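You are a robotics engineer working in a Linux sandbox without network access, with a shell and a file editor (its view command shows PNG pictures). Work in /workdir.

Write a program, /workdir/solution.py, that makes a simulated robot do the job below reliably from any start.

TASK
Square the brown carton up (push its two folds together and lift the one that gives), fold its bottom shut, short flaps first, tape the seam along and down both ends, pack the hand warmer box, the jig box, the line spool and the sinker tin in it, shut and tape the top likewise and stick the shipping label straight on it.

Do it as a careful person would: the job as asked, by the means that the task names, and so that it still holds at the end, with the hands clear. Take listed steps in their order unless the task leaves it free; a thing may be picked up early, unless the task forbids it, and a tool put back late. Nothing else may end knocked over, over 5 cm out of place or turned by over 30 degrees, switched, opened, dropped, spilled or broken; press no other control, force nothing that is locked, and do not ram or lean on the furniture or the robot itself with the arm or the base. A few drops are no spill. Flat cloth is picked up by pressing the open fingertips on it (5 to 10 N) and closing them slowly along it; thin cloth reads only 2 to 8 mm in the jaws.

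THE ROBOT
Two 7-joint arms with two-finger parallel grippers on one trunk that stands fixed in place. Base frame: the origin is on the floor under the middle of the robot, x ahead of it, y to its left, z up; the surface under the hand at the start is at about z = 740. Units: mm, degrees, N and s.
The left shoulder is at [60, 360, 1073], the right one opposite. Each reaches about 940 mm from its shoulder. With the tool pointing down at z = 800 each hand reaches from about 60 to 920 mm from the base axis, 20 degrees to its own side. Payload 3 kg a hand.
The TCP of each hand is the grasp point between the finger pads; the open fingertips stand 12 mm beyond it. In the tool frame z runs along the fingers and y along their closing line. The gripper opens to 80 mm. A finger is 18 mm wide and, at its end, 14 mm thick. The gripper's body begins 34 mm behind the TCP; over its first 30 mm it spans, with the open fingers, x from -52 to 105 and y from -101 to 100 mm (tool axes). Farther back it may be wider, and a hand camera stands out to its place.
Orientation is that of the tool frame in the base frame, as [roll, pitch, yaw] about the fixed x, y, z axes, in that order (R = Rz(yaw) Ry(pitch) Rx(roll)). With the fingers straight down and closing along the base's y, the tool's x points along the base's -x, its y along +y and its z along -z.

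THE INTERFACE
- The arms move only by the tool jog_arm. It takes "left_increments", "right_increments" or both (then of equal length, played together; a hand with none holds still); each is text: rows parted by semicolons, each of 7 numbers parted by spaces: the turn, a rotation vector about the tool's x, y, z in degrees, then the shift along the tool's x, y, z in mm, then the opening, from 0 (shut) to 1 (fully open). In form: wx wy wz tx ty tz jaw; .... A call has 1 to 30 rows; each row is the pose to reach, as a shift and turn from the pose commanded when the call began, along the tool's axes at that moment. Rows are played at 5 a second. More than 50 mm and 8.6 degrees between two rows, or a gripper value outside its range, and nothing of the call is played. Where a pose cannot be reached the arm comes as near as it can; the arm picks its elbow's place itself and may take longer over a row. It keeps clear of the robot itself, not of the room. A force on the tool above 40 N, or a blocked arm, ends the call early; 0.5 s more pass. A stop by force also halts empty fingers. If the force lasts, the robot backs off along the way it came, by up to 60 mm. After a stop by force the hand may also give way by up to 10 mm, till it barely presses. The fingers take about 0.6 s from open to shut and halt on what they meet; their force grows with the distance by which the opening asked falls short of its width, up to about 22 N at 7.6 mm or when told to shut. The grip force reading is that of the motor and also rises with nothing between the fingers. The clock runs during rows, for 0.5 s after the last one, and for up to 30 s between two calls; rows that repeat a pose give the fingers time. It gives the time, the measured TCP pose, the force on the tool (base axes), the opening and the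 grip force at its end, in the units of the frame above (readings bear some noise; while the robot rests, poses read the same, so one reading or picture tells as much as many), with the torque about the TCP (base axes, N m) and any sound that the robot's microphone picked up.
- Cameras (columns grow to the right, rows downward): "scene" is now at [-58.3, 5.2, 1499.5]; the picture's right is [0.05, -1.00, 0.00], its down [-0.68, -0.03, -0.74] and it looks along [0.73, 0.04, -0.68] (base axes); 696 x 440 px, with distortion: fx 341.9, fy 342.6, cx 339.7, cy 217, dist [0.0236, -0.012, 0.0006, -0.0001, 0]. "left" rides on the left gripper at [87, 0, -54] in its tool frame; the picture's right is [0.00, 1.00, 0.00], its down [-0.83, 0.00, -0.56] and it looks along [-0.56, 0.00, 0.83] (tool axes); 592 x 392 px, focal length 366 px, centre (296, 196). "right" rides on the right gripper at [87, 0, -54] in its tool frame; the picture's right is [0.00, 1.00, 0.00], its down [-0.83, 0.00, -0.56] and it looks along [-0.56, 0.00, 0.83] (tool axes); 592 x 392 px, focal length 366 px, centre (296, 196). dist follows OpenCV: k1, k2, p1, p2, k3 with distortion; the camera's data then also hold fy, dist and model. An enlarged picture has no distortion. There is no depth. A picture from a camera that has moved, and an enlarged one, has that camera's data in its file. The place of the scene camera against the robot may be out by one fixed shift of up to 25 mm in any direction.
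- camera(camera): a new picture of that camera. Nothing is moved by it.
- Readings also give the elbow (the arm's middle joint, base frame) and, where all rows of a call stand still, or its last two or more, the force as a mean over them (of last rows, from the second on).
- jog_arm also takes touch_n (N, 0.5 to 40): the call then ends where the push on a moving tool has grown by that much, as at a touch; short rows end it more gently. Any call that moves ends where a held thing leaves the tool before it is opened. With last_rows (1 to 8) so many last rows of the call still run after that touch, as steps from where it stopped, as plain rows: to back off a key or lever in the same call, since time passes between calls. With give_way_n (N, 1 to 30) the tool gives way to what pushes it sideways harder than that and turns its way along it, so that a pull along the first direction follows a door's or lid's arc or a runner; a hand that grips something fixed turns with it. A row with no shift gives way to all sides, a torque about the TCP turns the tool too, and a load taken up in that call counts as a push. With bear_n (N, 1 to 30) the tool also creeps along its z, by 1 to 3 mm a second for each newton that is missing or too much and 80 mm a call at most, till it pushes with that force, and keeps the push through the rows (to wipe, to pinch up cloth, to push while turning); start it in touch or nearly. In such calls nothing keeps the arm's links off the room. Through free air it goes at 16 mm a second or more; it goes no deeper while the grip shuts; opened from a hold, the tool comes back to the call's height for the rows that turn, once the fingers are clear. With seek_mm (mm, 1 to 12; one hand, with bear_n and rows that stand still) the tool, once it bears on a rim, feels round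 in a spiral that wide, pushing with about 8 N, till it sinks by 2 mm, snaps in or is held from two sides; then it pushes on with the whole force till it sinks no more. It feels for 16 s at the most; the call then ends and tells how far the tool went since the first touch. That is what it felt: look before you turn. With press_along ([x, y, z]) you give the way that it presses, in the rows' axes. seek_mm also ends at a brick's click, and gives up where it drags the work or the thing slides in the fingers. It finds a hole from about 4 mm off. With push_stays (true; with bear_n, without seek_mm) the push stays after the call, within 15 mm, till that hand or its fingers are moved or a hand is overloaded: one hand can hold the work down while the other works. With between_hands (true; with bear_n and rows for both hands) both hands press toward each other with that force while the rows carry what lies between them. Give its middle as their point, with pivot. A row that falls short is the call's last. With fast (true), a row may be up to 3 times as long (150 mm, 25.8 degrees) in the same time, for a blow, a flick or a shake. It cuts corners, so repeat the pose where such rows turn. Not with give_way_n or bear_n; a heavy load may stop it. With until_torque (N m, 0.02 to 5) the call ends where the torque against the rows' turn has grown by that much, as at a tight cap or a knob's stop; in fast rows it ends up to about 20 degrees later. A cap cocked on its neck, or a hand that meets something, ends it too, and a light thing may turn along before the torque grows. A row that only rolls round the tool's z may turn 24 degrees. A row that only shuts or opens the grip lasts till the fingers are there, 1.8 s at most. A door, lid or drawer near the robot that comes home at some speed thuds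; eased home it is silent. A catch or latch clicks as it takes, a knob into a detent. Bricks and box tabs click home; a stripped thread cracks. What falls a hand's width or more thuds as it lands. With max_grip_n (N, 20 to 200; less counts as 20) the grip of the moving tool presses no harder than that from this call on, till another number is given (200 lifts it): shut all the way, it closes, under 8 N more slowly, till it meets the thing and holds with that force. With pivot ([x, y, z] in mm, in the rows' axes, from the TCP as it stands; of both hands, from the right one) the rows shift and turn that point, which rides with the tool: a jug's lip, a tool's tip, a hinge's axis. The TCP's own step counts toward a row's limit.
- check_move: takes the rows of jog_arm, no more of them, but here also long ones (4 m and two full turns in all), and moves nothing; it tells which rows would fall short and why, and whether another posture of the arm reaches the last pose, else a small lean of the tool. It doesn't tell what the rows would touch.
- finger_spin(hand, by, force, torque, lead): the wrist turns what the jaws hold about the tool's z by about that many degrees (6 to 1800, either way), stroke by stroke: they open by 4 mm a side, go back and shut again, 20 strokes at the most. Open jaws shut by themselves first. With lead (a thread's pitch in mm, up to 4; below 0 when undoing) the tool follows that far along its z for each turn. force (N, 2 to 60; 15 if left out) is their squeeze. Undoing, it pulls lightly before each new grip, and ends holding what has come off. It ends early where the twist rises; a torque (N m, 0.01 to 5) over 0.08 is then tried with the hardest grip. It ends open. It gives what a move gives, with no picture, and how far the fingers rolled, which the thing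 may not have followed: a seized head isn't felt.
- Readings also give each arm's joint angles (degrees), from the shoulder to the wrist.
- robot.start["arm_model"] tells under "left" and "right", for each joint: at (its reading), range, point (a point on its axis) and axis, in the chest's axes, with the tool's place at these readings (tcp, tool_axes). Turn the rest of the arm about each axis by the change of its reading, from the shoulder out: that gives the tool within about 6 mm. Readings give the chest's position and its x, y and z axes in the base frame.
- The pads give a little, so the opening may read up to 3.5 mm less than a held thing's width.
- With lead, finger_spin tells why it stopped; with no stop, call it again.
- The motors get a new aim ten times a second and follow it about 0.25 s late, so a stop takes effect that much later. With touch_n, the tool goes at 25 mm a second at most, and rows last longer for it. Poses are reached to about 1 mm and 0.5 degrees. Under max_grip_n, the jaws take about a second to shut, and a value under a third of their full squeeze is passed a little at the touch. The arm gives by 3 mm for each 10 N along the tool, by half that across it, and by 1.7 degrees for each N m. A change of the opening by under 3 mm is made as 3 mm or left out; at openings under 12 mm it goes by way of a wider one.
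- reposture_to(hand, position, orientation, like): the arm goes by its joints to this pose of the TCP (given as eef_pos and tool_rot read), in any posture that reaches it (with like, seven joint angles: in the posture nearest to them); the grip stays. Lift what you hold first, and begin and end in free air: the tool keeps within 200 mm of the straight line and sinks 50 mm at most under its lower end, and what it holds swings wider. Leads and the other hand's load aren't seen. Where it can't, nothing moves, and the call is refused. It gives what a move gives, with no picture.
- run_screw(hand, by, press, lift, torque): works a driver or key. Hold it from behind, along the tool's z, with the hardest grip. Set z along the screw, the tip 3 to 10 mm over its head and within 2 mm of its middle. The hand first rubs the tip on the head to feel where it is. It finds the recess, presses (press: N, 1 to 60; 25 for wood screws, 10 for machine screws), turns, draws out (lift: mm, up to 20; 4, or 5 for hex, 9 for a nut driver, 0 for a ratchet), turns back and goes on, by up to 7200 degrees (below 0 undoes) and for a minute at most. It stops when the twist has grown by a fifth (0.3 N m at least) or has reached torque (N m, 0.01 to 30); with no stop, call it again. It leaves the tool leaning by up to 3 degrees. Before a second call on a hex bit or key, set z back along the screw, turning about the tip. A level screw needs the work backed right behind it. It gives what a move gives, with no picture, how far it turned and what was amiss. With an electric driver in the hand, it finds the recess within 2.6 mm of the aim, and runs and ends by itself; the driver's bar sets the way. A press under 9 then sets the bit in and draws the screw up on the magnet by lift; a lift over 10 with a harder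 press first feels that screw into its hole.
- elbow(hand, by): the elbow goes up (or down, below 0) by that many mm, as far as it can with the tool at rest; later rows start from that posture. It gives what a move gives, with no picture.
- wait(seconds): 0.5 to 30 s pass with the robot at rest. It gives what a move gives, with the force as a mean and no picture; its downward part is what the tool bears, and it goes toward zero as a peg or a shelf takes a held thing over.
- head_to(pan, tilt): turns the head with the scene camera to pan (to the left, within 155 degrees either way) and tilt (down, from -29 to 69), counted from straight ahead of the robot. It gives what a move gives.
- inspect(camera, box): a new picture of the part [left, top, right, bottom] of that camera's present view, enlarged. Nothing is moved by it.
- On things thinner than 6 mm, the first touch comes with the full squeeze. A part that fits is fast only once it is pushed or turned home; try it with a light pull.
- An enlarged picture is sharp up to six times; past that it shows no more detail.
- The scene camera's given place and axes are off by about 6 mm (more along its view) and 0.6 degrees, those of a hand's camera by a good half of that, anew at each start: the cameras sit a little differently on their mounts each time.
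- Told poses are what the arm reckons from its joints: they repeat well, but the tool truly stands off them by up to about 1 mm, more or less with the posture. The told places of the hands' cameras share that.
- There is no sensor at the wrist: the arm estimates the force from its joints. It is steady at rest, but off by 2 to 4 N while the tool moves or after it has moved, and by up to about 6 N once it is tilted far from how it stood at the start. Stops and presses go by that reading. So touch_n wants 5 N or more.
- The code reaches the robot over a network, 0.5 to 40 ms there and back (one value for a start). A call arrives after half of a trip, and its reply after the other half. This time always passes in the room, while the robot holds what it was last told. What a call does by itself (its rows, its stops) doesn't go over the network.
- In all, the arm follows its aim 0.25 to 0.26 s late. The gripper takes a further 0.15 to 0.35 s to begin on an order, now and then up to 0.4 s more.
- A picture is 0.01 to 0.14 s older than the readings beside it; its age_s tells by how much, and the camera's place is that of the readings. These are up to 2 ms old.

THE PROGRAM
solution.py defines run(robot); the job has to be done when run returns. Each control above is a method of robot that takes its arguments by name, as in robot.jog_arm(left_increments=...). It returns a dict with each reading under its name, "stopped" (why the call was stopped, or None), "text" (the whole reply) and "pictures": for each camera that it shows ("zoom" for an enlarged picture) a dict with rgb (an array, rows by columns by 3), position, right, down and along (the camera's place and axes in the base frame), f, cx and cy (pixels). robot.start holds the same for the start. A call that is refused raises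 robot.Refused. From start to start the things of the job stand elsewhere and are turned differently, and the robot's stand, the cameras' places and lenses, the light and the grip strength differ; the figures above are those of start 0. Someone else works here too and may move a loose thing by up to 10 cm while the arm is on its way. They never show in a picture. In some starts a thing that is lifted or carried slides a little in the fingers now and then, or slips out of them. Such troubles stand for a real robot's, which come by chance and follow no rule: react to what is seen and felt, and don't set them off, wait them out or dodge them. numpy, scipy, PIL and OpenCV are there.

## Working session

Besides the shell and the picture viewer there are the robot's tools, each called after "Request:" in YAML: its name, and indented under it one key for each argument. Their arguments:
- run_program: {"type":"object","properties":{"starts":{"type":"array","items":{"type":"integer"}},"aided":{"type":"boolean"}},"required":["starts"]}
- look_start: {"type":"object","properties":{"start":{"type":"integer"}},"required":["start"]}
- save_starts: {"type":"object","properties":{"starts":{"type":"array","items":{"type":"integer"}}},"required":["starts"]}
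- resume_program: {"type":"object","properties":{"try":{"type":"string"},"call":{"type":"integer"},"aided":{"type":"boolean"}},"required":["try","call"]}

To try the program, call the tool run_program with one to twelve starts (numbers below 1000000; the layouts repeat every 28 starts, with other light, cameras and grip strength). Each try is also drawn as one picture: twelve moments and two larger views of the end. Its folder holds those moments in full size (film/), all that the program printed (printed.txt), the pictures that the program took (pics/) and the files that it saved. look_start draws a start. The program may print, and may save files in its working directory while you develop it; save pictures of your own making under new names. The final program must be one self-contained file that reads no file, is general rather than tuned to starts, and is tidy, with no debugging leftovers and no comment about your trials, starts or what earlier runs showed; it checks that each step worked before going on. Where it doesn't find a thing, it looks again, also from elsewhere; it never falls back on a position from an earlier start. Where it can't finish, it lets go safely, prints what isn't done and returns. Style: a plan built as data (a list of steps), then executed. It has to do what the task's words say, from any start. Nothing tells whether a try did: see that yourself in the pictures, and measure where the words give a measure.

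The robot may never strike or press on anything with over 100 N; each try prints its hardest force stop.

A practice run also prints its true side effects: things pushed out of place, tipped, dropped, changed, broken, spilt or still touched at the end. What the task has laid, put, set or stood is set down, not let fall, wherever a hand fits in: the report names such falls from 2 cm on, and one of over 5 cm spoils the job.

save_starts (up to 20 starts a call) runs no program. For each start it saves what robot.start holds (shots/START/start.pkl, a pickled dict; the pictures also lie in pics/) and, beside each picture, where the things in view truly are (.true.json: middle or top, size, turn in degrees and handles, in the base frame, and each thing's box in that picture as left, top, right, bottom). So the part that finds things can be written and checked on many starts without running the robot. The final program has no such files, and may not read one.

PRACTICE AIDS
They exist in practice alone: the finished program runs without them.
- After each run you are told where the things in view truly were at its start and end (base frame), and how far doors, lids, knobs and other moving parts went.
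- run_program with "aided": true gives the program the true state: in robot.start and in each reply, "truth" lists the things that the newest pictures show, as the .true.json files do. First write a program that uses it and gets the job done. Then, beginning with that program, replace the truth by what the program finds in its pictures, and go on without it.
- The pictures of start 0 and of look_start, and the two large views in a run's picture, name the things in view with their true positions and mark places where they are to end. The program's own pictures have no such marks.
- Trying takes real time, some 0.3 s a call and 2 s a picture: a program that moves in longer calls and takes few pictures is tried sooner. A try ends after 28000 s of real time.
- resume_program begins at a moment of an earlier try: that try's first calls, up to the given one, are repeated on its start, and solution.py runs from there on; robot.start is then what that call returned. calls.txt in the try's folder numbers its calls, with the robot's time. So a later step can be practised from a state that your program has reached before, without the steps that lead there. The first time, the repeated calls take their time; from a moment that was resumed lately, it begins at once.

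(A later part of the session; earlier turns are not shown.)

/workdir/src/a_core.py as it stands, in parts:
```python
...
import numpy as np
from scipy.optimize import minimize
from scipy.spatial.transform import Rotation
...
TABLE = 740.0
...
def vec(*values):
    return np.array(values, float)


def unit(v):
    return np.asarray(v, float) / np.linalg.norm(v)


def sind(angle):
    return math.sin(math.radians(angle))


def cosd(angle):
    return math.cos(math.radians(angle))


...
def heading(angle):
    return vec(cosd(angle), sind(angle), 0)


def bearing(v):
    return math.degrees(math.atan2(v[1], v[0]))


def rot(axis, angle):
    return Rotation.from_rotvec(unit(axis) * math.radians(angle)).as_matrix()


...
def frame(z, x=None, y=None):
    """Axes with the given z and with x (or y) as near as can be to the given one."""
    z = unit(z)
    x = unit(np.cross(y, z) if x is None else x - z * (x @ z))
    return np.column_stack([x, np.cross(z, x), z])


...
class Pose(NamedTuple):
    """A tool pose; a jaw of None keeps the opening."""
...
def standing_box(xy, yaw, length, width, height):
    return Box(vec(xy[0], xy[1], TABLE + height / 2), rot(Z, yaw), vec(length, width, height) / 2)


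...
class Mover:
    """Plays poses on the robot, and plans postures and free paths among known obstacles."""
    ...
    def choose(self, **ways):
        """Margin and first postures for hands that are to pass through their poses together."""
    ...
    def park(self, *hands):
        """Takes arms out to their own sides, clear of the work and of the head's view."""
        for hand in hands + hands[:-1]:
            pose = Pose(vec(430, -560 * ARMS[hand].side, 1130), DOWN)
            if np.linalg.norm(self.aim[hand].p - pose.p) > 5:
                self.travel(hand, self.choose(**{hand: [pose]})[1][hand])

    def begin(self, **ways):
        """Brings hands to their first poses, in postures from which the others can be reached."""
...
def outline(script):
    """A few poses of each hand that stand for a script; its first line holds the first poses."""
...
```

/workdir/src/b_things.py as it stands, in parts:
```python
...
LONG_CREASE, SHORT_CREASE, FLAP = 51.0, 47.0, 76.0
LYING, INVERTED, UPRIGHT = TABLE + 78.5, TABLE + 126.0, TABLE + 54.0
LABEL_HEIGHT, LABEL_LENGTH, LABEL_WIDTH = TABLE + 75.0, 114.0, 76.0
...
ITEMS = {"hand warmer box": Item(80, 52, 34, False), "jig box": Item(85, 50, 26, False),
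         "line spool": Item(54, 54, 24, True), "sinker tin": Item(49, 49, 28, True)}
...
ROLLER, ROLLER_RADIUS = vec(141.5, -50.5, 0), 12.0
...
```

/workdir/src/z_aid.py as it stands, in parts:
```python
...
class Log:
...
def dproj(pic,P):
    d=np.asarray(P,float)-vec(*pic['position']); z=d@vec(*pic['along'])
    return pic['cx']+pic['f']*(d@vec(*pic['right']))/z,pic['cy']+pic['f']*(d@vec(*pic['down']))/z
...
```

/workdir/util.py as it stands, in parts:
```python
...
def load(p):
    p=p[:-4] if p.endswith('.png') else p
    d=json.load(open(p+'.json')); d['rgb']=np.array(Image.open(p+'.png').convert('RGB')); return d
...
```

```bash
cd /workdir && cat > src/x5.py <<'E'
import pickle
CAMERA = Pose(vec(87, 0, -54), frame(vec(-0.562, 0, 0.827), x=Y))
def look_pose(target, yaw, distance=400.0, slant=15.0):
    ahead = heading(yaw)
    axes = frame(ahead * sind(slant) - Z * cosd(slant), x=np.cross(Z, ahead))
    R = axes @ CAMERA.R.T
    return Pose(target - axes[:, 2] * distance - R @ CAMERA.p, R, 1.0)
def run(robot):
    m=Mover(Log(robot)); r=m.robot; out=[]
    def keep(cam,rep,key=None): out.append((cam,rep['pictures'][key or cam],rep.get('truth')))
    for c in ('scene','left','right'): keep(c,robot.start)
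    m.obstacles={'all':[standing_box((700,-200),0,600,1300,100),standing_box((1100,-200),0,300,1300,300)]}
    m.park('left','right')
    rep=r.camera(camera='scene'); keep('scene',rep); pic=rep['pictures']['scene']; m.pic0=pic
    uv=np.array([dproj(pic,(x,y,740)) for x in (400,1150) for y in (450,-800)]); box=[int(max(0,uv[:,0].min())),int(max(0,uv[:,1].min())),int(min(696,uv[:,0].max())),int(min(440,uv[:,1].max()))]
    keep('scene',r.inspect(camera='scene',box=box),'zoom'); T=r.truth
    P=lambda n: vec(*T[n]['centre'])
    items=np.mean([P(n) for n in ITEMS],0); c=vec(*T['brown carton inside']['top'])+vec(45,-75,-78); g=P('blue tape gun')
    for q,half in ((items,260),(c,260),(g,260),(c+vec(330,-30,130),260)):
        u,v=dproj(pic,q); w=half*pic['f']/np.linalg.norm(q-vec(*pic['position'])); h=w*.64
        keep('scene',r.inspect(camera='scene',box=[int(u-w),int(v-h),int(u+w),int(v+h)]),'zoom')
    for hand,target,yaws in (('left',items*.7+c*.3,(-75,45)),('right',c*.7+items*.3,(75,-30)),('right',g,(0,))):
        for y in yaws:
            opts=[(m.choose(**{hand:[look_pose(target,y+d)]})[0],d) for d in (0,-15,15,-30,30)]; print(hand,y,[round(max(o[0],-99)) for o in opts])
            d=max(opts,key=lambda o:min(o[0],10)-abs(o[1])*.1)[1]
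            m.begin(**{hand:[look_pose(target,y+d)]}); keep(hand,r.camera(camera=hand))
        if hand=='left': m.park('left')
    pickle.dump(out,open('survey.pkl','wb'))
E
cat src/a_core.py src/b_things.py src/z_aid.py src/x5.py > solution.py
```

```text
(no output)
```

Request:
run_program:
  starts: [8,14,1]
  aided: true

```text
start 8: the program ran to its end; ended at 34 s after 28 calls; force stops 0; side effects: none; picture: runs/051_start8/film.png
truly, at the start (base frame, mm): brown carton middle [650.0, -275.0, 742.0], turned -90.0 degrees; hand warmer box middle [679.0, -59.0, 757.0], turned 100.0 degrees; brown carton inside top [605.0, -275.0, 818.0], turned -90.0 degrees; jig box middle [522.0, -41.0, 753.0], turned -115.0 degrees; line spool middle [749.0, 35.0, 752.0], turned -80.0 degrees; sinker tin middle [522.0, 67.0, 754.0], turned -108.0 degrees; shipping label middle [796.0, -90.0, 815.0], turned -93.0 degrees; brown carton front bottom flap middle [561.0, -275.0, 742.0], turned to 0.0 degrees (shut 90.0, open 0.0); brown carton back bottom flap middle [561.0, -425.0, 751.0], turned to 0.0 degrees (shut 90.0, open 0.0); brown carton left bottom flap middle [565.0, -250.0, 748.0], turned to 0.0 degrees (shut 90.0, open 0.0); brown carton left wall middle [650.0, -250.0, 748.0], turned to 2.0 degrees (shut 90.0, open 0.0); brown carton back wall middle [650.0, -425.0, 751.0], turned to 178.0 degrees (shut 90.0, open 0.0); brown carton left top flap middle [735.0, -250.0, 748.0], turned to 0.0 degrees (shut 90.0, open 0.0); brown carton front top flap middle [739.0, -275.0, 742.0], turned to 0.0 degrees (shut 90.0, open 0.0); brown carton back top flap middle [739.0, -425.0, 751.0], turned to 0.0 degrees (shut 90.0, open 0.0); label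 feeder middle [822.0, -91.0, 777.0], turned -93.0 degrees
truly, at the end (base frame, mm): brown carton middle [650.0, -275.0, 742.0], turned -90.0 degrees; hand warmer box middle [679.0, -59.0, 757.0], turned 100.0 degrees; brown carton inside top [605.0, -275.0, 818.0], turned -90.0 degrees; jig box middle [522.0, -41.0, 753.0], turned -115.0 degrees; line spool middle [749.0, 35.0, 752.0], turned -80.0 degrees; sinker tin middle [522.0, 67.0, 754.0], turned -108.0 degrees; shipping label middle [796.0, -90.0, 815.0], turned -93.0 degrees; blue tape gun middle [663.0, -638.0, 769.0], turned 6.0 degrees; brown carton right wall middle [650.0, -450.0, 744.0], turned to 2.0 degrees (shut 90.0, open 0.0); brown carton right bottom flap middle [565.0, -450.0, 744.0], turned to -0.0 degrees (shut 90.0, open 0.0); brown carton back wall middle [650.0, -425.0, 751.0], turned to 178.0 degrees (shut 90.0, open 0.0); brown carton back bottom flap middle [561.0, -425.0, 751.0], turned to 0.0 degrees (shut 90.0, open 0.0); brown carton right top flap middle [735.0, -450.0, 744.0], turned to -0.0 degrees (shut 90.0, open 0.0); brown carton back top flap middle [739.0, -425.0, 751.0], turned to 0.0 degrees (shut 90.0, open 0.0)
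truly, parts that move: brown carton front bottom flap turns from 90 (shut) to 0 (open) degrees: 0 at the start, 0 to 0 on the way, 0 at the end; brown carton back bottom flap turns from 90 (shut) to 0 (open) degrees: 0 at the start, 0 to 0 on the way, 0 at the end; brown carton left bottom flap turns from 90 (shut) to 0 (open) degrees: 0 at the start, 0 to 0 on the way, 0 at the end; brown carton left wall turns from 90 (shut) to 0 (open) degrees: 2 at the start, 2 to 2 on the way, 2 at the end; brown carton back wall turns from 90 (shut) to 0 (open) degrees: 178 at the start, 178 to 178 on the way, 178 at the end; brown carton left top flap turns from 90 (shut) to 0 (open) degrees: 0 at the start, 0 to 0 on the way, 0 at the end; brown carton front top flap turns from 90 (shut) to 0 (open) degrees: 0 at the start, 0 to 0 on the way, 0 at the end; brown carton back top flap turns from 90 (shut) to 0 (open) degrees: 0 at the start, 0 to 0 on the way, 0 at the end
left -75 [22, 27, 18, 32, 15]
left 45 [37, 32, 31, 28, 22]
right 75 [47, 46, 48, 48, 46]
right -30 [47, 48, 47, 47, 48]
right 0 [46, 47, 48, 47, 46]

start 14: the program ran to its end; ended at 29 s after 28 calls; force stops 0; side effects: none; picture: runs/051_start14/film.png
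truly, at the start (base frame, mm): brown carton middle [698.0, -166.0, 742.0], turned -85.0 degrees; hand warmer box middle [609.0, 2.0, 757.0], turned 73.0 degrees; brown carton inside top [654.0, -171.0, 818.0], turned -85.0 degrees; jig box middle [492.0, 48.0, 753.0], turned -170.0 degrees; line spool middle [489.0, 226.0, 752.0], turned -120.0 degrees; sinker tin middle [618.0, 207.0, 754.0], turned 88.0 degrees; shipping label middle [720.0, 108.0, 815.0], turned -112.0 degrees; brown carton back bottom flap middle [624.0, -324.0, 751.0], turned to 0.0 degrees (shut 90.0, open 0.0); brown carton back wall middle [712.0, -316.0, 751.0], turned to 178.0 degrees (shut 90.0, open 0.0); brown carton front bottom flap middle [610.0, -175.0, 742.0], turned to 0.0 degrees (shut 90.0, open 0.0); brown carton left bottom flap middle [611.0, -149.0, 748.0], turned to 0.0 degrees (shut 90.0, open 0.0); brown carton left wall middle [696.0, -141.0, 748.0], turned to 2.0 degrees (shut 90.0, open 0.0); brown carton back top flap middle [801.0, -307.0, 751.0], turned to 0.0 degrees (shut 90.0, open 0.0); label feeder middle [744.0, 98.0, 777.0], turned -112.0 degrees; brown carton left top flap middle [780.0, -133.0, 748.0], turned to 0.0 degrees (shut 90.0, open 0.0); brown carton front top flap middle [787.0, -158.0, 742.0], turned to 0.0 degrees (shut 90.0, open 0.0)
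truly, at the end (base frame, mm): brown carton middle [698.0, -166.0, 742.0], turned -85.0 degrees; hand warmer box middle [609.0, 2.0, 757.0], turned 73.0 degrees; brown carton inside top [654.0, -171.0, 818.0], turned -85.0 degrees; jig box middle [492.0, 48.0, 753.0], turned -170.0 degrees; line spool middle [489.0, 226.0, 752.0], turned -120.0 degrees; sinker tin middle [618.0, 207.0, 754.0], turned 88.0 degrees; shipping label middle [720.0, 108.0, 815.0], turned -112.0 degrees; blue tape gun middle [636.0, -487.0, 769.0], turned -8.0 degrees; brown carton right bottom flap middle [630.0, -349.0, 744.0], turned to -0.0 degrees (shut 90.0, open 0.0); brown carton back bottom flap middle [624.0, -324.0, 751.0], turned to 0.0 degrees (shut 90.0, open 0.0); brown carton right wall middle [715.0, -341.0, 744.0], turned to 2.0 degrees (shut 90.0, open 0.0); brown carton back wall middle [712.0, -316.0, 751.0], turned to 178.0 degrees (shut 90.0, open 0.0); brown carton right top flap middle [799.0, -333.0, 744.0], turned to -0.0 degrees (shut 90.0, open 0.0); brown carton back top flap middle [801.0, -307.0, 751.0], turned to 0.0 degrees (shut 90.0, open 0.0)
truly, parts that move: brown carton back bottom flap turns from 90 (shut) to 0 (open) degrees: 0 at the start, 0 to 0 on the way, 0 at the end; brown carton back wall turns from 90 (shut) to 0 (open) degrees: 178 at the start, 178 to 178 on the way, 178 at the end; brown carton front bottom flap turns from 90 (shut) to 0 (open) degrees: 0 at the start, 0 to 0 on the way, 0 at the end; brown carton left bottom flap turns from 90 (shut) to 0 (open) degrees: 0 at the start, 0 to 0 on the way, 0 at the end; brown carton left wall turns from 90 (shut) to 0 (open) degrees: 2 at the start, 2 to 2 on the way, 2 at the end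; brown carton back top flap turns from 90 (shut) to 0 (open) degrees: 0 at the start, 0 to 0 on the way, 0 at the end; brown carton left top flap turns from 90 (shut) to 0 (open) degrees: 0 at the start, 0 to 0 on the way, 0 at the end; brown carton front top flap turns from 90 (shut) to 0 (open) degrees: 0 at the start, 0 to 0 on the way, 0 at the end
left -75 [48, 46, 47, 47, 47]
left 45 [43, 47, 37, 47, 31]
right 75 [47, 45, 48, 47, 45]
right -30 [46, 48, 48, 43, 47]
right 0 [48, 47, 46, 48, 48]

start 1: the program ran to its end; ended at 29 s after 28 calls; force stops 0; side effects: none; picture: runs/051_start1/film.png
truly, at the start (base frame, mm): hand warmer box middle [801.0, 170.0, 757.0], turned 7.0 degrees; brown carton inside top [676.0, -195.0, 818.0], turned -100.0 degrees; jig box middle [557.0, -24.0, 753.0], turned -173.0 degrees; line spool middle [656.0, 238.0, 752.0], turned -60.0 degrees; sinker tin middle [668.0, 31.0, 754.0], turned 74.0 degrees; shipping label middle [840.0, -2.0, 815.0], turned -76.0 degrees; brown carton back bottom flap middle [606.0, -334.0, 751.0], turned to 0.0 degrees (shut 90.0, open 0.0); brown carton right bottom flap middle [605.0, -360.0, 744.0], turned to -0.0 degrees (shut 90.0, open 0.0); brown carton back wall middle [694.0, -350.0, 751.0], turned to 178.0 degrees (shut 90.0, open 0.0); brown carton front bottom flap middle [633.0, -187.0, 742.0], turned to 0.0 degrees (shut 90.0, open 0.0); brown carton left bottom flap middle [641.0, -163.0, 748.0], turned to 0.0 degrees (shut 90.0, open 0.0); brown carton left wall middle [725.0, -178.0, 748.0], turned to 2.0 degrees (shut 90.0, open 0.0); brown carton back top flap middle [781.0, -366.0, 751.0], turned to 0.0 degrees (shut 90.0, open 0.0); brown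 carton front top flap middle [808.0, -218.0, 742.0], turned to 0.0 degrees (shut 90.0, open 0.0); brown carton left top flap middle [808.0, -193.0, 748.0], turned to 0.0 degrees (shut 90.0, open 0.0); blue tape gun middle [746.0, -576.0, 769.0], turned 4.0 degrees
truly, at the end (base frame, mm): brown carton middle [720.0, -203.0, 742.0], turned -100.0 degrees; hand warmer box middle [801.0, 170.0, 757.0], turned 7.0 degrees; brown carton inside top [676.0, -195.0, 818.0], turned -100.0 degrees; jig box middle [557.0, -24.0, 753.0], turned -173.0 degrees; line spool middle [656.0, 238.0, 752.0], turned -60.0 degrees; sinker tin middle [668.0, 31.0, 754.0], turned 74.0 degrees; shipping label middle [840.0, -2.0, 815.0], turned -76.0 degrees; blue tape gun middle [746.0, -576.0, 769.0], turned 4.0 degrees; brown carton right top flap middle [773.0, -390.0, 744.0], turned to -0.0 degrees (shut 90.0, open 0.0); brown carton right wall middle [689.0, -375.0, 744.0], turned to 2.0 degrees (shut 90.0, open 0.0); brown carton back top flap middle [781.0, -366.0, 751.0], turned to 0.0 degrees (shut 90.0, open 0.0); brown carton back wall middle [694.0, -350.0, 751.0], turned to 178.0 degrees (shut 90.0, open 0.0); brown carton right bottom flap middle [605.0, -360.0, 744.0], turned to -0.0 degrees (shut 90.0, open 0.0); brown carton back bottom flap middle [606.0, -334.0, 751.0], turned to 0.0 degrees (shut 90.0, open 0.0)
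truly, parts that move: brown carton back bottom flap turns from 90 (shut) to 0 (open) degrees: 0 at the start, 0 to 0 on the way, 0 at the end; brown carton right bottom flap turns from 90 (shut) to 0 (open) degrees: -0 at the start, -0 to -0 on the way, -0 at the end; brown carton back wall turns from 90 (shut) to 0 (open) degrees: 178 at the start, 178 to 178 on the way, 178 at the end; brown carton front bottom flap turns from 90 (shut) to 0 (open) degrees: 0 at the start, 0 to 0 on the way, 0 at the end; brown carton left bottom flap turns from 90 (shut) to 0 (open) degrees: 0 at the start, 0 to 0 on the way, 0 at the end; brown carton left wall turns from 90 (shut) to 0 (open) degrees: 2 at the start, 2 to 2 on the way, 2 at the end; brown carton back top flap turns from 90 (shut) to 0 (open) degrees: 0 at the start, 0 to 0 on the way, 0 at the end; brown carton front top flap turns from 90 (shut) to 0 (open) degrees: 0 at the start, 0 to 0 on the way, 0 at the end
left -75 [29, 34, 25, 38, 22]
left 45 [38, 34, 37, 28, 28]
right 75 [47, 47, 46, 47, 48]
right -30 [47, 48, 48, 43, 46]
right 0 [22, 22, 26, 22, 30]
```

```bash
cd /workdir && python - <<'E'
import pickle,numpy as np
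from PIL import Image
D=pickle.load(open('runs/051_start8/survey.pkl','rb'))
print([(c,p['rgb'].shape,round(p['f'])) for c,p,t in D]); print(type(D[4][2]), str(D[4][2])[:300])
def rs(a,w=592,h=380): return np.array(Image.fromarray(a).resize((w,h)))
ims=[rs(D[i][1]['rgb']) for i in (4,7,8,9,11,13)]
Image.fromarray(np.vstack([np.hstack(ims[:3]),np.hstack(ims[3:])])).save('pics/m.png')
E
```

```text
[('scene', (440, 696, 3), 361), ('left', (392, 592, 3), 366), ('right', (392, 592, 3), 366), ('scene', (440, 696, 3), 361), ('scene', (441, 696, 3), 504), ('scene', (441, 696, 3), 1331), ('scene', (441, 696, 3), 1452), ('scene', (441, 696, 3), 1598), ('scene', (441, 696, 3), 1686), ('left', (392, 592, 3), 366), ('left', (392, 592, 3), 366), ('right', (392, 592, 3), 366), ('right', (392, 592, 3), 366), ('right', (392, 592, 3), 366)]
<class 'list'> [{'name': 'brown carton', 'centre': [650.0, -275.0, 742.0], 'size': [200.0, 101.0, 4.0], 'yaw': -90.0, 'tilt': 0, 'foot_top_z': [740.0, 743.0]}, {'name': 'hand warmer box', 'centre': [679.0, -59.0, 757.0], 'size': [80.0, 52.0, 34.0], 'yaw': 100.0, 'tilt': 0, 'foot_top_z': [740.0, 774.0]}, {'name': '
```

View /workdir/pics/m.png

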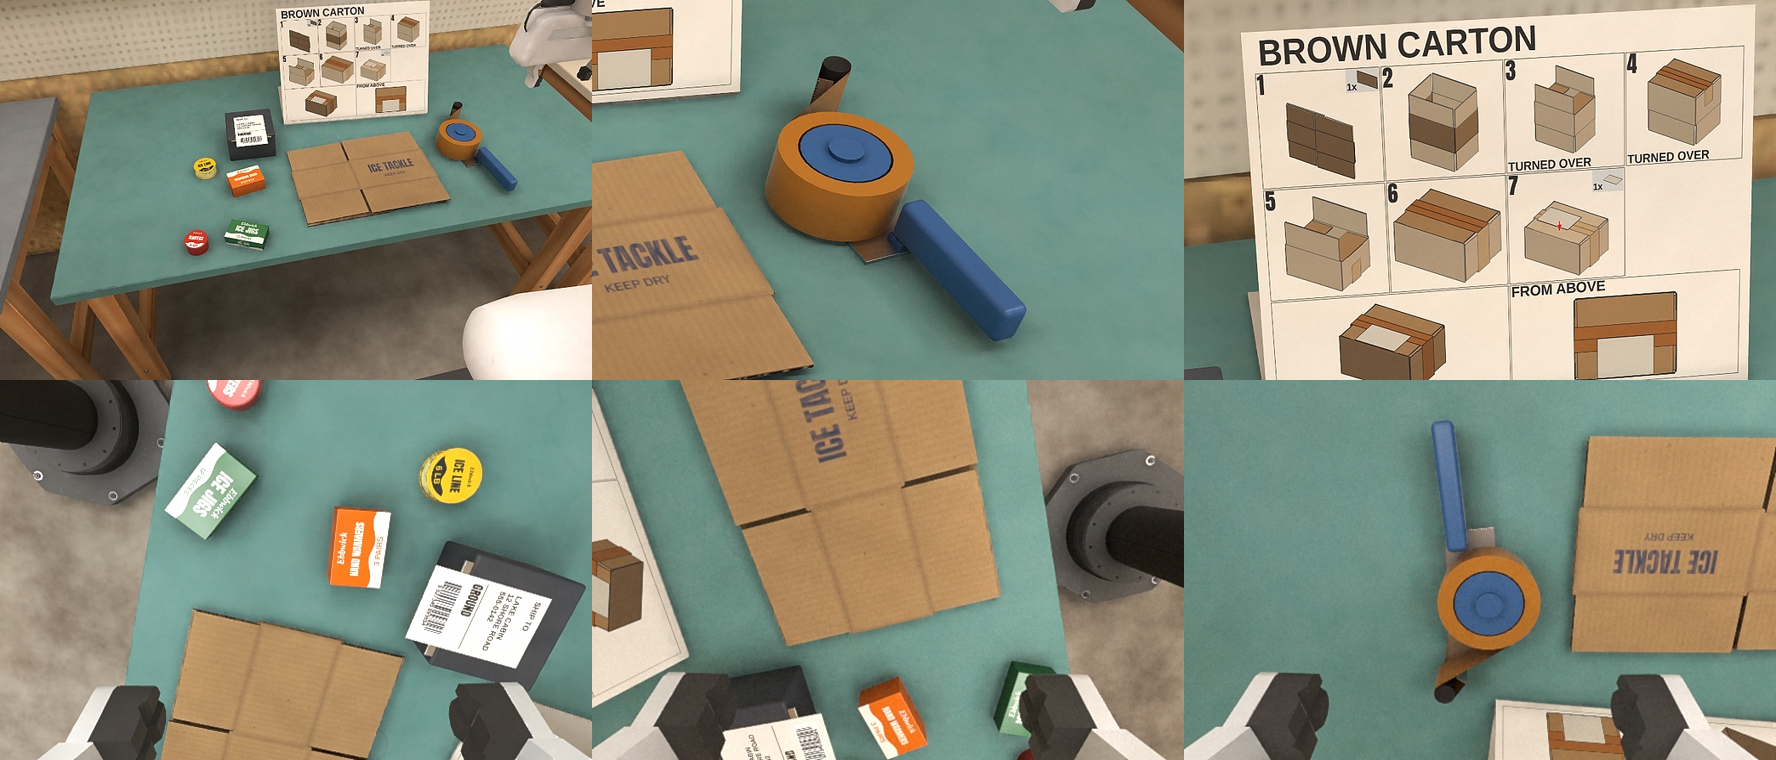

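```bash
cd /workdir && python - <<'E'
import pickle,numpy as np
from PIL import Image
a=Image.open('start0/pics/000_scene.png').convert('RGB'); print(a.size)
D=pickle.load(open('runs/051_start14/survey.pkl','rb'))
b=Image.fromarray(D[8][1]['rgb'])
a=a.crop((150,110,696,330)).resize((1092,440))
Image.fromarray(np.hstack([np.array(a),np.array(b)[:440]])).save('pics/m.png')
E
```

```text
(696, 440)
```

View /workdir/pics/m.png

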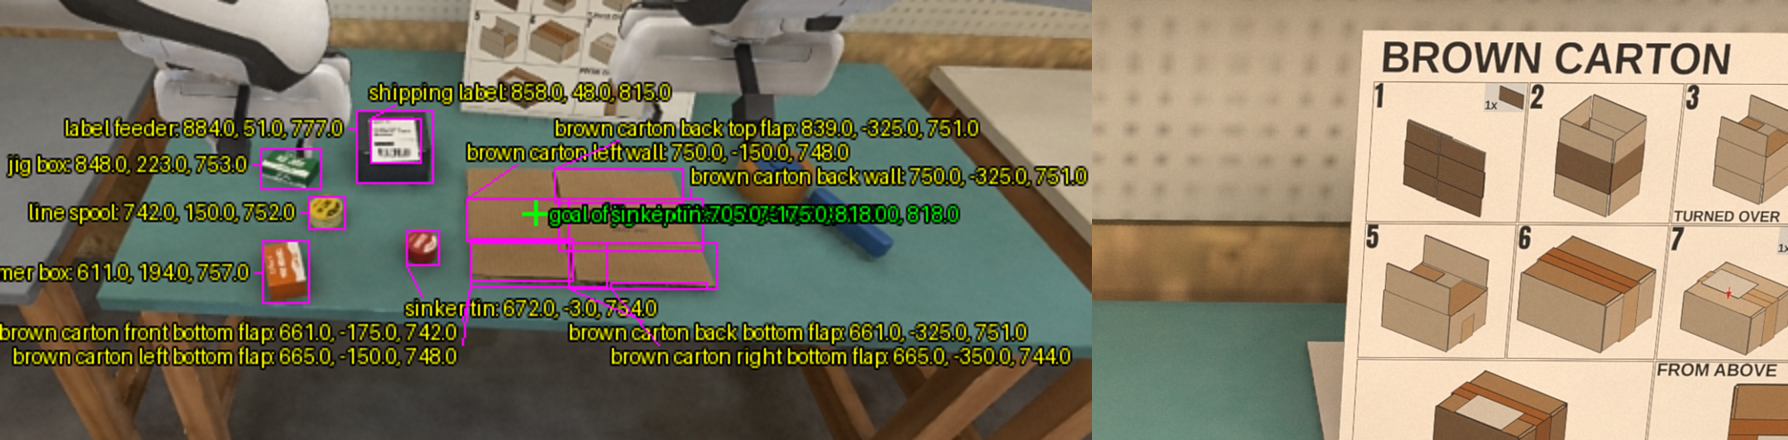

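```bash
cd /workdir && cat > src/c_seeing.py <<'E'


# ---------------------------------------------------------------- seeing

# Ranges of hue, saturation and value, once the picture is tinted so that the table has its colour.
TABLE_COLOUR = vec(98, 135, 124)
COLOURS = {
    "table": ((149, 178), (0.18, 0.42), (0.14, 0.85)),
    "card": ((25, 41), (0.30, 0.64), (0.14, 1.0)),
    "amber": ((27, 40), (0.64, 1.0), (0.2, 1.0)),
    "orange": ((13, 28), (0.58, 1.0), (0.25, 9.0)),
    "red": ((-20, 12), (0.33, 1.0), (0.2, 9.0)),
    "yellow": ((42, 64), (0.45, 1.0), (0.25, 9.0)),
    "green": ((95, 143), (0.2, 1.0), (0.12, 9.0)),
    "blue": ((200, 235), (0.38, 1.0), (0.15, 1.0)),
    "white": ((-60, 300), (0.0, 0.24), (0.68, 9.0)),
    "dark": ((-60, 300), (0.0, 0.17), (0.0, 0.33))}
CAMERA = Pose(vec(87, 0, -54), frame(vec(-0.562, 0, 0.827), x=Y))


class View:
    """A picture sorted into colours, with the place of its camera."""

    def __init__(self, camera, picture, tint):
        self.camera, self.f = camera, picture["f"]
        self.centre = vec(picture["cx"], picture["cy"])
        self.told = Pose(vec(*picture["position"]),
                         np.column_stack([picture[axis] for axis in ("right", "down", "along")]))
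        self.correct(np.zeros(6))
        rgb = cv2.GaussianBlur(np.float32(picture["rgb"]) / 255, (0, 0), 0.8)
        self.size = vec(rgb.shape[1], rgb.shape[0])
        hue, saturation, value = cv2.split(cv2.cvtColor(rgb, cv2.COLOR_RGB2HSV))
        teal = (hue > 135) & (hue < 200) & (saturation > 0.17) & (saturation < 0.45) & (value > 0.25)
        if tint is None or teal.mean() > 0.2:
            tint = TABLE_COLOUR / 255 / np.median(rgb[teal], 0) if teal.any() else np.ones(3)
        self.tint = tint
        self.hsv = cv2.cvtColor(rgb * np.float32(tint), cv2.COLOR_RGB2HSV)
        self.hsv[..., 0] = (self.hsv[..., 0] + 60) % 360 - 60

    def correct(self, error):
        """Takes the camera to be shifted and turned so from where it is told to be."""
        self.p = self.told.p + self.told.R @ error[:3]
        self.R = self.told.R @ Rotation.from_rotvec(error[3:], degrees=True).as_matrix()

    def mask(self, *colours):
        return np.any([cv2.inRange(self.hsv, *np.float32(COLOURS[colour]).T.copy()) > 0
                       for colour in colours], 0)

    def depth(self, points):
        return (points - self.p) @ self.R[:, 2]

    def project(self, points):
        local = (points - self.p) @ self.R
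        return self.centre + self.f * local[..., :2] / np.maximum(local[..., 2:], 5)

    def shows(self, point, border=0):
        pixel = self.project(point)
        return self.depth(point) > 30 and (pixel > border).all() and (pixel < self.size - border).all()

    def on_level(self, pixels, z):
        """Where the rays of pixels meet a level plane."""
        rays = ((pixels - self.centre) / self.f) @ self.R[:, :2].T + self.R[:, 2]
        return self.p + rays * (z - self.p[2]) / np.minimum(rays[..., 2:], -1e-3)

    def blobs(self, colours, z, least):
        """Middles, on a level, of the patches of these colours, the largest first."""
        count, _, stats, middles = cv2.connectedComponentsWithStats(np.uint8(self.mask(*colours)))
        points = self.on_level(middles[1:] + 0.5, z)
        areas = stats[1:, cv2.CC_STAT_AREA] * (self.depth(points) / self.f) ** 2
        return [points[k] for k in np.argsort(-areas) if areas[k] > least]


class Looks(NamedTuple):
    """The colours of a thing, and those that can only be beside it."""
    own: tuple
    beside: tuple = ("table",)


class Canvas:
    """The part of a view round some points, on which outlines are drawn and scored."""

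    def __init__(self, view, looks, points, border, grain):
        self.view = view
        pixel = max(view.depth(points.mean(0)), 30) / view.f
        pixels = view.project(points)
        self.low = np.clip(pixels.min(0) - border / pixel, 0, view.size - 2).astype(int)
        high = np.clip(pixels.max(0) + border / pixel, self.low + 2, view.size).astype(int)
        size = np.maximum(np.round((high - self.low) * min(1, pixel / grain)), 2).astype(int)
        self.scale = size / (high - self.low)
        self.area = pixel ** 2 / self.scale.prod()
        self.own, self.beside = (
            cv2.resize(np.float32(view.mask(*colours)[self.low[1]:high[1], self.low[0]:high[0]]),
                       tuple(size.tolist()), interpolation=cv2.INTER_AREA) for colours in looks)
        self.weights = cv2.GaussianBlur(self.own - self.beside, (0, 0), 1.0).ravel() * self.area / 255

    def draw(self, solids):
        pixels = (self.view.project(np.concatenate(solids)) - self.low) * self.scale - 0.5
        pixels = np.int32(np.clip(pixels, -2000, 2000) * 16)
        cover, first = np.zeros(self.own.shape, np.uint8), 0
        for solid in solids:
            cv2.fillConvexPoly(cover, cv2.convexHull(pixels[first:first + len(solid)]), 255, cv2.LINE_AA, 4)
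            first += len(solid)
        return cover

    def tally(self, solids):
        """Areas: in all, of the own colours and of the wrong ones within the outline."""
        inside = cv2.erode(self.draw(solids), np.ones((3, 3), np.uint8)) > 200
        return vec(inside.sum(), self.own[inside].sum(), self.beside[inside].sum()) * self.area


class Fit(NamedTuple):
    """Values of a model; the shares of its outline that show its own colours and wrong ones."""
    values: np.ndarray
    score: float
    seen: float
    wrong: float


def fit(views, looks, model, starts, steps, grain, stiffness=0.0):
    """The values for which the outline of model(values), a list of convex solids, fits the views best.

    The search goes from coarse to fine; stiffness draws each value toward that of the first start."""
    steps, prior = vec(*steps), vec(*starts[0])
    starts = [vec(*start) for start in starts]
    for coarseness, keep in ((3.0, 4), (1.0, 1)):
        points = np.concatenate([solid for start in starts for solid in model(start)])
        canvases = [Canvas(view, looks, points, 30 * coarseness, grain * coarseness) for view in views]

        def loss(values):
            solids = model(values)
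            return (np.sum(stiffness * ((values - prior) / steps) ** 2)
                    - sum(canvas.weights @ canvas.draw(solids).ravel() for canvas in canvases))

        def descend(start, reach):
            simplex = np.vstack([np.zeros(len(steps)), np.eye(len(steps))]) * reach
            found = minimize(lambda shift: loss(start + shift * steps), simplex[0], method="Nelder-Mead",
                             options=dict(initial_simplex=simplex, xatol=0.02 * coarseness, fatol=math.inf))
            return start + found.x * steps

        starts = [descend(descend(start, coarseness), -coarseness / 2)
                  for start in sorted(starts, key=loss)[:keep]]
        starts = [min(starts, key=loss)]
    area, own, wrong = sum(canvas.tally(model(starts[0])) for canvas in canvases)
    return Fit(starts[0], -loss(starts[0]), own / max(area, 1), wrong / max(area, 1))


def block(low, high):
    return np.array(list(itertools.product(*zip(low, high))), float)


def drum(x, y, radius, low, high):
    ring = [(x + radius * cosd(angle), y + radius * sind(angle)) for angle in range(0, 360, 15)]
    return np.array([(*point, z) for point in ring for z in (low, high)])


def set_at(solids, p, R):
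    return [p + solid @ R.T for solid in solids]


def yawed(angle):
    return np.array([[cosd(angle), -sind(angle), 0], [sind(angle), cosd(angle), 0], [0, 0, 1]])


def item_solids(item):
    half = vec(item.length, item.width, item.height) / 2
    return [drum(0, 0, half[0], -half[2], half[2]) if item.round else block(-half, half)]


def carton_solids(upper, lower, corner=90.0):
    """Walls and flaps of the standing carton; flap angles go far, left, near, right, inward from upright."""
    slant = vec(150 * cosd(corner), -150 * sind(corner), 0)
    edges = [vec(100, -75, 0), vec(-100, -75, 0), vec(-100, -75, 0) - slant, vec(100, -75, 0) - slant]
    solids = []
    for k, (start, end) in enumerate([(0, 1), (3, 0), (2, 3), (1, 2)]):
        ends = np.array([edges[start], edges[end]])
        out = np.cross(Z, unit(ends[1] - ends[0]))
        crease = (SHORT_CREASE if k % 2 else LONG_CREASE) * Z
        ends = np.vstack([ends, ends + out * 3.5])
        solids.append(np.vstack([ends + LONG_CREASE * Z, ends - LONG_CREASE * Z]))
        for sign, angle in ((1, upper[k]), (-1, lower[k])):
            reach = (Z * sign * cosd(angle) - out * sind(angle)) * FLAP
            solids.append(np.vstack([ends + crease * sign, ends + crease * sign + reach]))
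    return solids


GUN_SOLIDS = [block((-154, -28, -14), (-20, -4, 16)), drum(37, 7.5, 55, -24, 24), drum(*ROLLER[:2], 12, -25, 25)]
LABEL_SOLIDS = [block(-vec(LABEL_LENGTH, LABEL_WIDTH, 0) / 2, vec(LABEL_LENGTH, LABEL_WIDTH, 0) / 2)]
E
cat > dev/p0.py <<'E'
import pickle,json,sys,time
exec(''.join(open('/workdir/src/%s.py'%f).read() for f in ('a_core','b_things','c_seeing')))
from PIL import Image
def survey(s,run='051'):
    D=pickle.load(open(f'/workdir/runs/{run}_start{s}/survey.pkl','rb')); T={}
    for c,p,t in D:
        for x in t: T[x['name']]=x
    return [View(c,p,None) for c,p,t in D],T,D
PAL=dict(table=(0,90,90),card=(160,110,60),amber=(255,170,0),orange=(255,100,0),red=(255,0,0),yellow=(255,255,0),green=(0,220,0),blue=(0,0,255),white=(255,255,255),dark=(0,0,0))
def paint(v):
    im=np.full(v.hsv.shape,(200,0,200),np.uint8)
    for k,c in PAL.items(): im[v.mask(k)]=c
    return im
def overlay(rgb,v,solids,col=(255,0,255)):
    m=np.zeros(rgb.shape[:2],np.uint8)
    for s in solids: cv2.fillConvexPoly(m,cv2.convexHull(np.int32((v.project(s)-.5)*16)),255,8,4)
    e=(m>0)&(cv2.erode(m,np.ones((3,3),np.uint8))==0); rgb=rgb.copy(); rgb[e]=col; return rgb
def grid(ims,cols,path='/workdir/pics/m.png',w=592,h=380):
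    ims=[cv2.resize(i,(w,h),interpolation=cv2.INTER_AREA) for i in ims]
    while len(ims)%cols: ims.append(ims[0]*0)
    Image.fromarray(np.vstack([np.hstack(ims[i:i+cols]) for i in range(0,len(ims),cols)])).save(path)
E
python - <<'E'
exec(open('/workdir/dev/p0.py').read())
V,T,D=survey(8); V2,T2,D2=survey(14); V3,_,_=survey(1)
grid([paint(v) for v in (V[4],V[9],V[13],V2[4],V2[10],V3[7])],3)
E
```

```text
(no output)
```

View /workdir/pics/m.png

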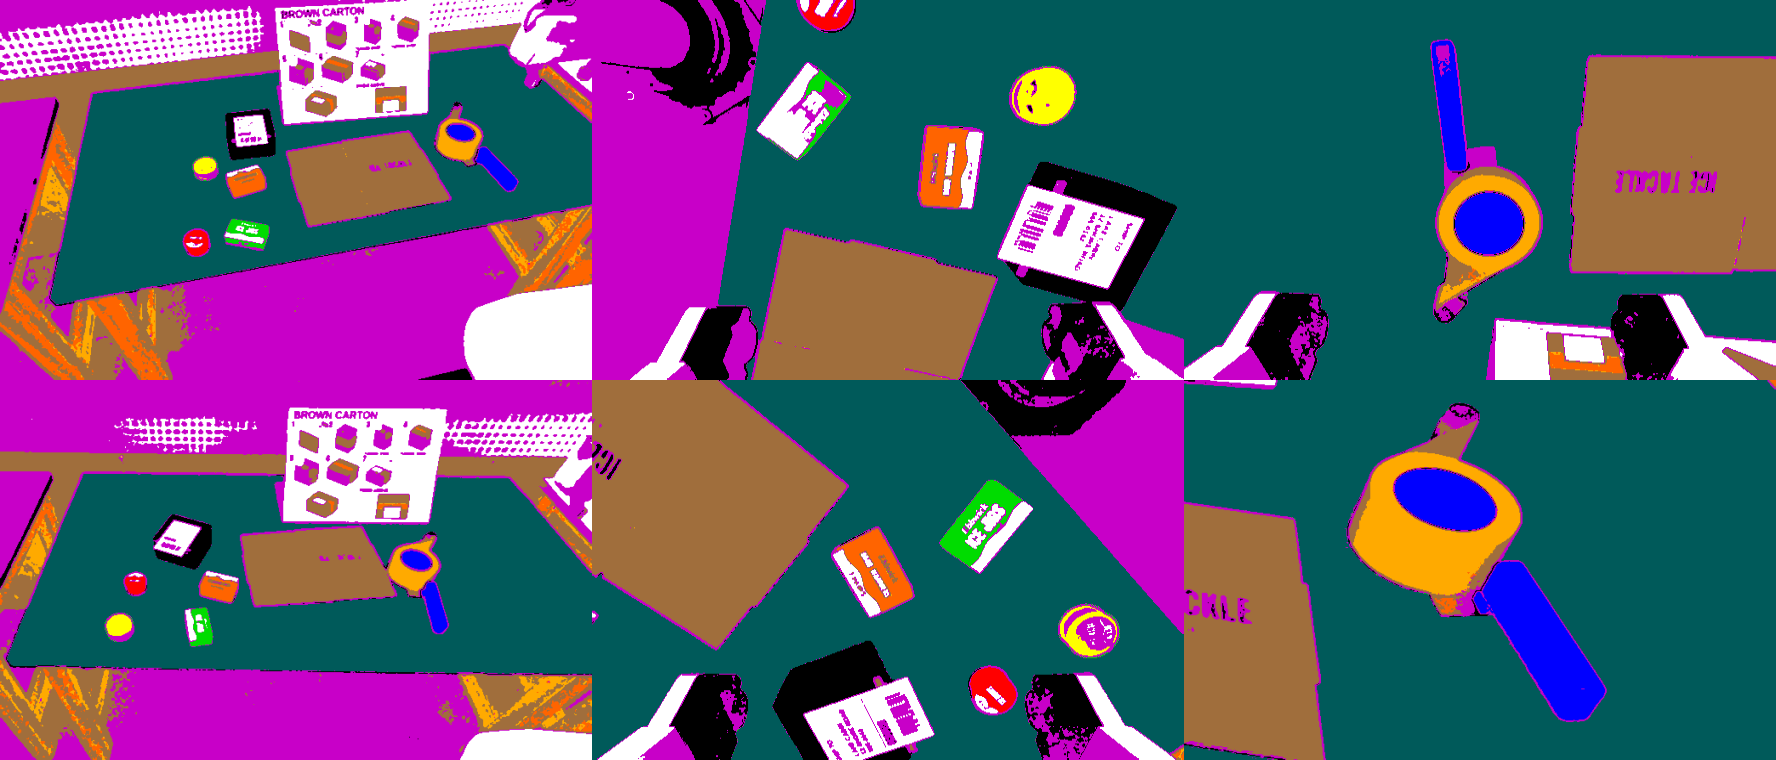

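```bash
cd /workdir && python - <<'E'
import re
s=open('src/c_seeing.py').read()
s=s.replace('''        ends = np.vstack([ends, ends + out * 3.5])
        solids.append(np.vstack([ends + LONG_CREASE * Z, ends - LONG_CREASE * Z]))
        for sign, angle in ((1, upper[k]), (-1, lower[k])):
            reach = (Z * sign * cosd(angle) - out * sind(angle)) * FLAP
            solids.append(np.vstack([ends + crease * sign, ends + crease * sign + reach]))
    return solids
''','''        solids.append(slab(ends - LONG_CREASE * Z, 2 * LONG_CREASE * Z, out))
        for sign, angle in ((1, upper[k]), (-1, lower[k])):
            solids.append(slab(ends + crease * sign, (Z * sign * cosd(angle) - out * sind(angle)) * FLAP,
                               Z * sign * sind(angle) + out * cosd(angle)))
    return solids
''').replace('''def carton_solids(''','''def slab(ends, reach, normal):
    """A piece of card: its inner face goes by reach from the edge between ends."""
    face = np.vstack([ends, ends + reach])
    return np.vstack([face, face + normal * 3.5])


def carton_solids(''').replace("out = np.cross(Z, unit(ends[1] - ends[0]))","out = heading(bearing(ends[1] - ends[0]) + 90)")
s=s.replace("GUN_SOLIDS = [block((-154, -28, -14), (-20, -4, 16)), drum(37, 7.5, 55, -24, 24), drum(*ROLLER[:2], 12, -25, 25)]","GUN_SOLIDS = [block((-154, -26, -14), (-22, -6, 16)), drum(37, 7.5, 38, 24, 25)]")
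s+='''

def camera_errors(sightings):
    """Errors of the cameras' places and the things' places that best explain (view, name, point) sightings."""
    cameras = sorted({view.camera for view, _, _ in sightings})
    names = sorted({name for _, name, _ in sightings})
    pixels = [view.project(point) for view, _, point in sightings]
    places = np.array([np.median([point for _, seen, point in sightings if seen == name], 0) for name in names])
    spread = np.concatenate([[15] * 3 + [0.5] * 3 if camera == "scene" else [3] * 3 + [0.3] * 3
                             for camera in cameras])

    def misses(values):
        errors, shifts = values[:len(spread)].reshape(-1, 6), values[len(spread):].reshape(-1, 2)
        found = [values[:len(spread)] / spread]
        for (view, name, _), pixel in zip(sightings, pixels):
            view.correct(errors[cameras.index(view.camera)])
            k = names.index(name)
            found.append((view.on_level(pixel, places[k, 2]) - places[k])[:2] - shifts[k])
        return np.concatenate(found)

    values = np.zeros(len(spread) + 2 * len(names))
    for loss in ("linear", "soft_l1", "cauchy"):
        values = least_squares(misses, values, loss=loss, f_scale=1.5).x
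    misses(values)
    return dict(zip(cameras, values[:len(spread)].reshape(-1, 6)))
'''
open('src/c_seeing.py','w').write(s)
s=open('src/a_core.py').read().replace("import minimize","import least_squares, minimize"); open('src/a_core.py','w').write(s)
E
cat >> dev/p0.py <<'E'
OWN={"hand warmer box":"orange","jig box":"green","line spool":"yellow","sinker tin":"red"}
def things(T):
    out={}
    for n,it in ITEMS.items(): out[n]=(item_solids(it),Looks((OWN[n],)),T[n]['centre'][:2]+[TABLE+it.height/2],T[n]['yaw'],it.round)
    out['gun']=(GUN_SOLIDS,Looks(('blue',),('table','amber')),T['blue tape gun']['centre'],T['blue tape gun']['yaw'],False)
    out['label']=(LABEL_SOLIDS,Looks(('white',),('table','dark')),T['shipping label']['centre'],T['shipping label']['yaw']+90,False)
    out['carton']=(set_at(carton_solids([0]*4,[0]*4,2),np.zeros(3),rot(X,90)),Looks(('card',)),T['brown carton']['centre'][:2]+[LYING],T['brown carton']['yaw']+180,False)
    return out
def fitthing(views,th,grain=1.0):
    so,lk,p,yaw,rd=th
    if rd: return fit(views,lk,lambda v:set_at(so,vec(v[0],v[1],p[2]),np.eye(3)),[p[:2]],[5,5],grain)
    return fit(views,lk,lambda v:set_at(so,vec(v[0],v[1],p[2]),yawed(v[2])),[[*p[:2],yaw]],[5,5,3],grain)
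def calib(V,th,use):
    S=[]
    for i in use:
        for n,t in th.items():
            pts=np.concatenate(set_at(t[0],vec(*t[2]),yawed(t[3])))
            if np.mean([V[i].shows(q) for q in pts[::3]])<.7: continue
            f=fitthing([V[i]],t)
            if f.wrong<.05 and f.seen>.2: S.append((V[i],n,vec(*f.values[:2],t[2][2])))
    E=camera_errors(S)
    for v in V: v.correct(E[v.camera])
    return E,S
E
python - <<'E'
exec(open('/workdir/dev/p0.py').read())
for s in (8,14,1):
    V,T,D=survey(s); th=things(T); t0=time.time()
    E,S=calib(V,th,[4,5,6,7,9,10,11,12,13]); print(s,len(S),'%.1fs'%(time.time()-t0),{k:v.round(1).tolist() for k,v in E.items()})
    for n,t in th.items():
        row=[]
        for i in [1,2,4,5,6,7,9,10,11,12,13]:
            pts=np.concatenate(set_at(t[0],vec(*t[2]),yawed(t[3])))
            if np.mean([V[i].shows(q) for q in pts[::3]])<.7: continue
            f=fitthing([V[i]],t); row.append('%d:%s(%.0f/%.0f)'%(i,','.join('%.1f'%x for x in f.values-[*t[2][:2],t[3]][:len(f.values)]),f.seen*100,f.wrong*100))
        print('  ',n[:6],*row)
E
```

```text
8 29 1.6s {'left': [-1.1, -1.0, -1.2, 0.1, -0.0, 0.4], 'right': [2.4, 3.6, 1.9, -0.1, 0.1, -0.6], 'scene': [6.3, -4.1, -7.5, 0.3, 0.4, 0.4]}
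   hand w 1:-1.4,-0.8,0.3(72/0) 4:-2.0,1.1,0.8(75/0) 5:-1.0,1.1,-0.0(76/0) 9:-0.6,1.1,0.2(59/0) 10:-0.5,0.9,-0.2(66/0) 11:-0.1,0.7,-0.2(67/0) 12:0.2,0.6,-0.1(65/0)
   jig bo 1:-2.5,-0.0,-0.8(55/0) 4:-1.1,1.4,-0.1(62/0) 5:-1.1,1.5,-0.6(62/0) 9:-0.7,1.6,-0.5(16/0) 10:-1.1,1.6,-0.0(43/0) 11:-1.0,2.1,0.6(34/0)
   line s 1:0.2,-0.4(79/0) 4:1.7,1.3(78/0) 5:0.7,1.4(70/0) 9:0.6,1.2(92/0) 10:1.1,1.2(86/0)
   sinker 1:-1.5,0.9(65/0) 4:-0.7,2.3(79/0) 5:-0.5,2.3(80/0) 10:-0.6,2.3(65/0)
   gun 4:-1.2,0.5,0.8(93/0) 7:-1.1,0.4,1.0(95/0) 13:0.5,0.5,1.7(89/0)
   label 1:-0.2,-4.6,-1.0(60/13) 2:-0.9,0.7,1.4(80/6) 4:0.6,0.5,0.2(86/0) 9:0.1,0.6,0.6(84/0) 12:0.9,0.2,0.2(88/0)
   carton 2:1.2,0.0,0.3(97/0) 4:-0.5,-0.6,-0.3(98/0) 6:-0.5,-0.2,-0.1(97/0) 11:1.0,-0.7,0.2(98/0) 12:1.1,0.0,0.2(94/0) 13:-1.1,1.5,0.1(96/0)
14 26 0.9s {'left': [0.2, 1.5, -0.4, -0.1, 0.1, 0.1], 'right': [-1.7, 2.2, 1.3, 0.0, -0.2, 0.2], 'scene': [-17.4, 1.5, -3.8, -0.0, 0.1, -0.1]}
   hand w 1:-0.2,1.0,0.3(72/0) 4:-1.2,0.2,0.0(70/0) 5:-0.1,-0.1,-0.1(73/0) 9:0.5,0.2,0.2(61/0) 10:0.3,-0.1,-0.0(62/0) 11:0.3,-0.2,0.4(35/0) 12:0.2,0.0,-0.1(56/0)
   jig bo 4:1.0,-0.0,-0.5(63/0) 5:0.5,-0.0,-0.7(62/0) 9:0.8,0.1,0.0(10/0) 10:0.7,0.2,-0.5(54/0) 11:0.3,1.5,1.3(42/0)
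   line s 1:0.1,-0.5(87/0) 4:1.0,-0.3(87/0) 5:0.2,-0.9(80/0) 10:0.5,-1.2(41/0)
   sinker 1:-0.1,0.2(72/0) 4:0.2,-0.6(82/0) 5:1.0,-0.4(78/0) 10:0.3,-0.2(75/0)
   gun 4:-0.6,1.1,0.6(90/0) 7:-0.1,0.9,0.5(92/1) 13:0.2,0.6,1.3(89/0)
   label 1:-1.1,-0.1,-0.3(78/1) 4:-0.2,-1.1,-0.2(86/0) 9:-0.1,-1.0,-0.3(79/1)
   carton 2:0.5,-1.2,0.5(97/0) 4:1.2,-1.9,0.1(97/0) 6:1.1,-1.3,0.2(97/0) 11:0.6,-1.6,0.4(97/0) 12:0.3,-1.5,0.4(92/0) 13:-0.4,-0.2,0.4(91/0)
1 28 1.0s {'left': [2.0, -3.2, -0.6, 0.4, 0.3, -0.0], 'right': [-0.3, 0.2, -7.0, -0.0, -0.0, 0.1], 'scene': [9.9, 11.8, -10.9, 0.0, 0.2, 0.2]}
   hand w 1:-2.1,0.7,-0.6(56/0) 4:-0.4,2.5,0.7(71/0) 5:0.6,1.8,0.1(71/0) 9:0.3,2.2,-0.2(40/0) 10:1.3,2.7,0.9(27/0)
   jig bo 4:0.2,-0.0,-0.5(64/0) 5:-0.5,-0.1,-0.2(63/0) 9:-1.3,1.1,-0.0(17/0) 10:-0.3,0.8,0.3(29/0) 11:-0.6,0.6,0.9(36/0)
   line s 1:-2.1,1.6(85/0) 4:1.0,2.8(79/0) 5:-0.2,2.4(72/0) 10:0.3,2.1(21/0)
   sinker 1:-2.7,0.5(77/0) 4:-1.2,0.8(84/0) 5:-0.3,0.8(81/0) 9:-1.2,1.3(63/0) 10:-0.7,1.7(66/0) 11:-0.8,-0.0(71/0) 12:-0.7,-0.1(69/0)
   gun 2:2.0,-0.2,2.2(87/1) 4:0.0,-1.3,1.0(91/0) 7:0.5,-1.6,1.1(95/0) 13:0.3,-0.8,1.9(89/0)
   label 1:94.3,-63.2,2.6(47/1) 4:1.5,0.3,-0.4(88/0) 9:1.2,0.7,-0.8(83/0) 10:1.5,0.4,-0.4(77/2) 12:0.5,0.3,-0.0(86/0)
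   carton 2:2.0,-0.7,-0.1(97/0) 4:1.5,-1.2,-0.5(98/0) 6:0.9,-0.9,-0.4(97/0) 11:1.5,-1.7,0.0(98/0) 12:1.9,-0.8,-0.1(90/0)
```

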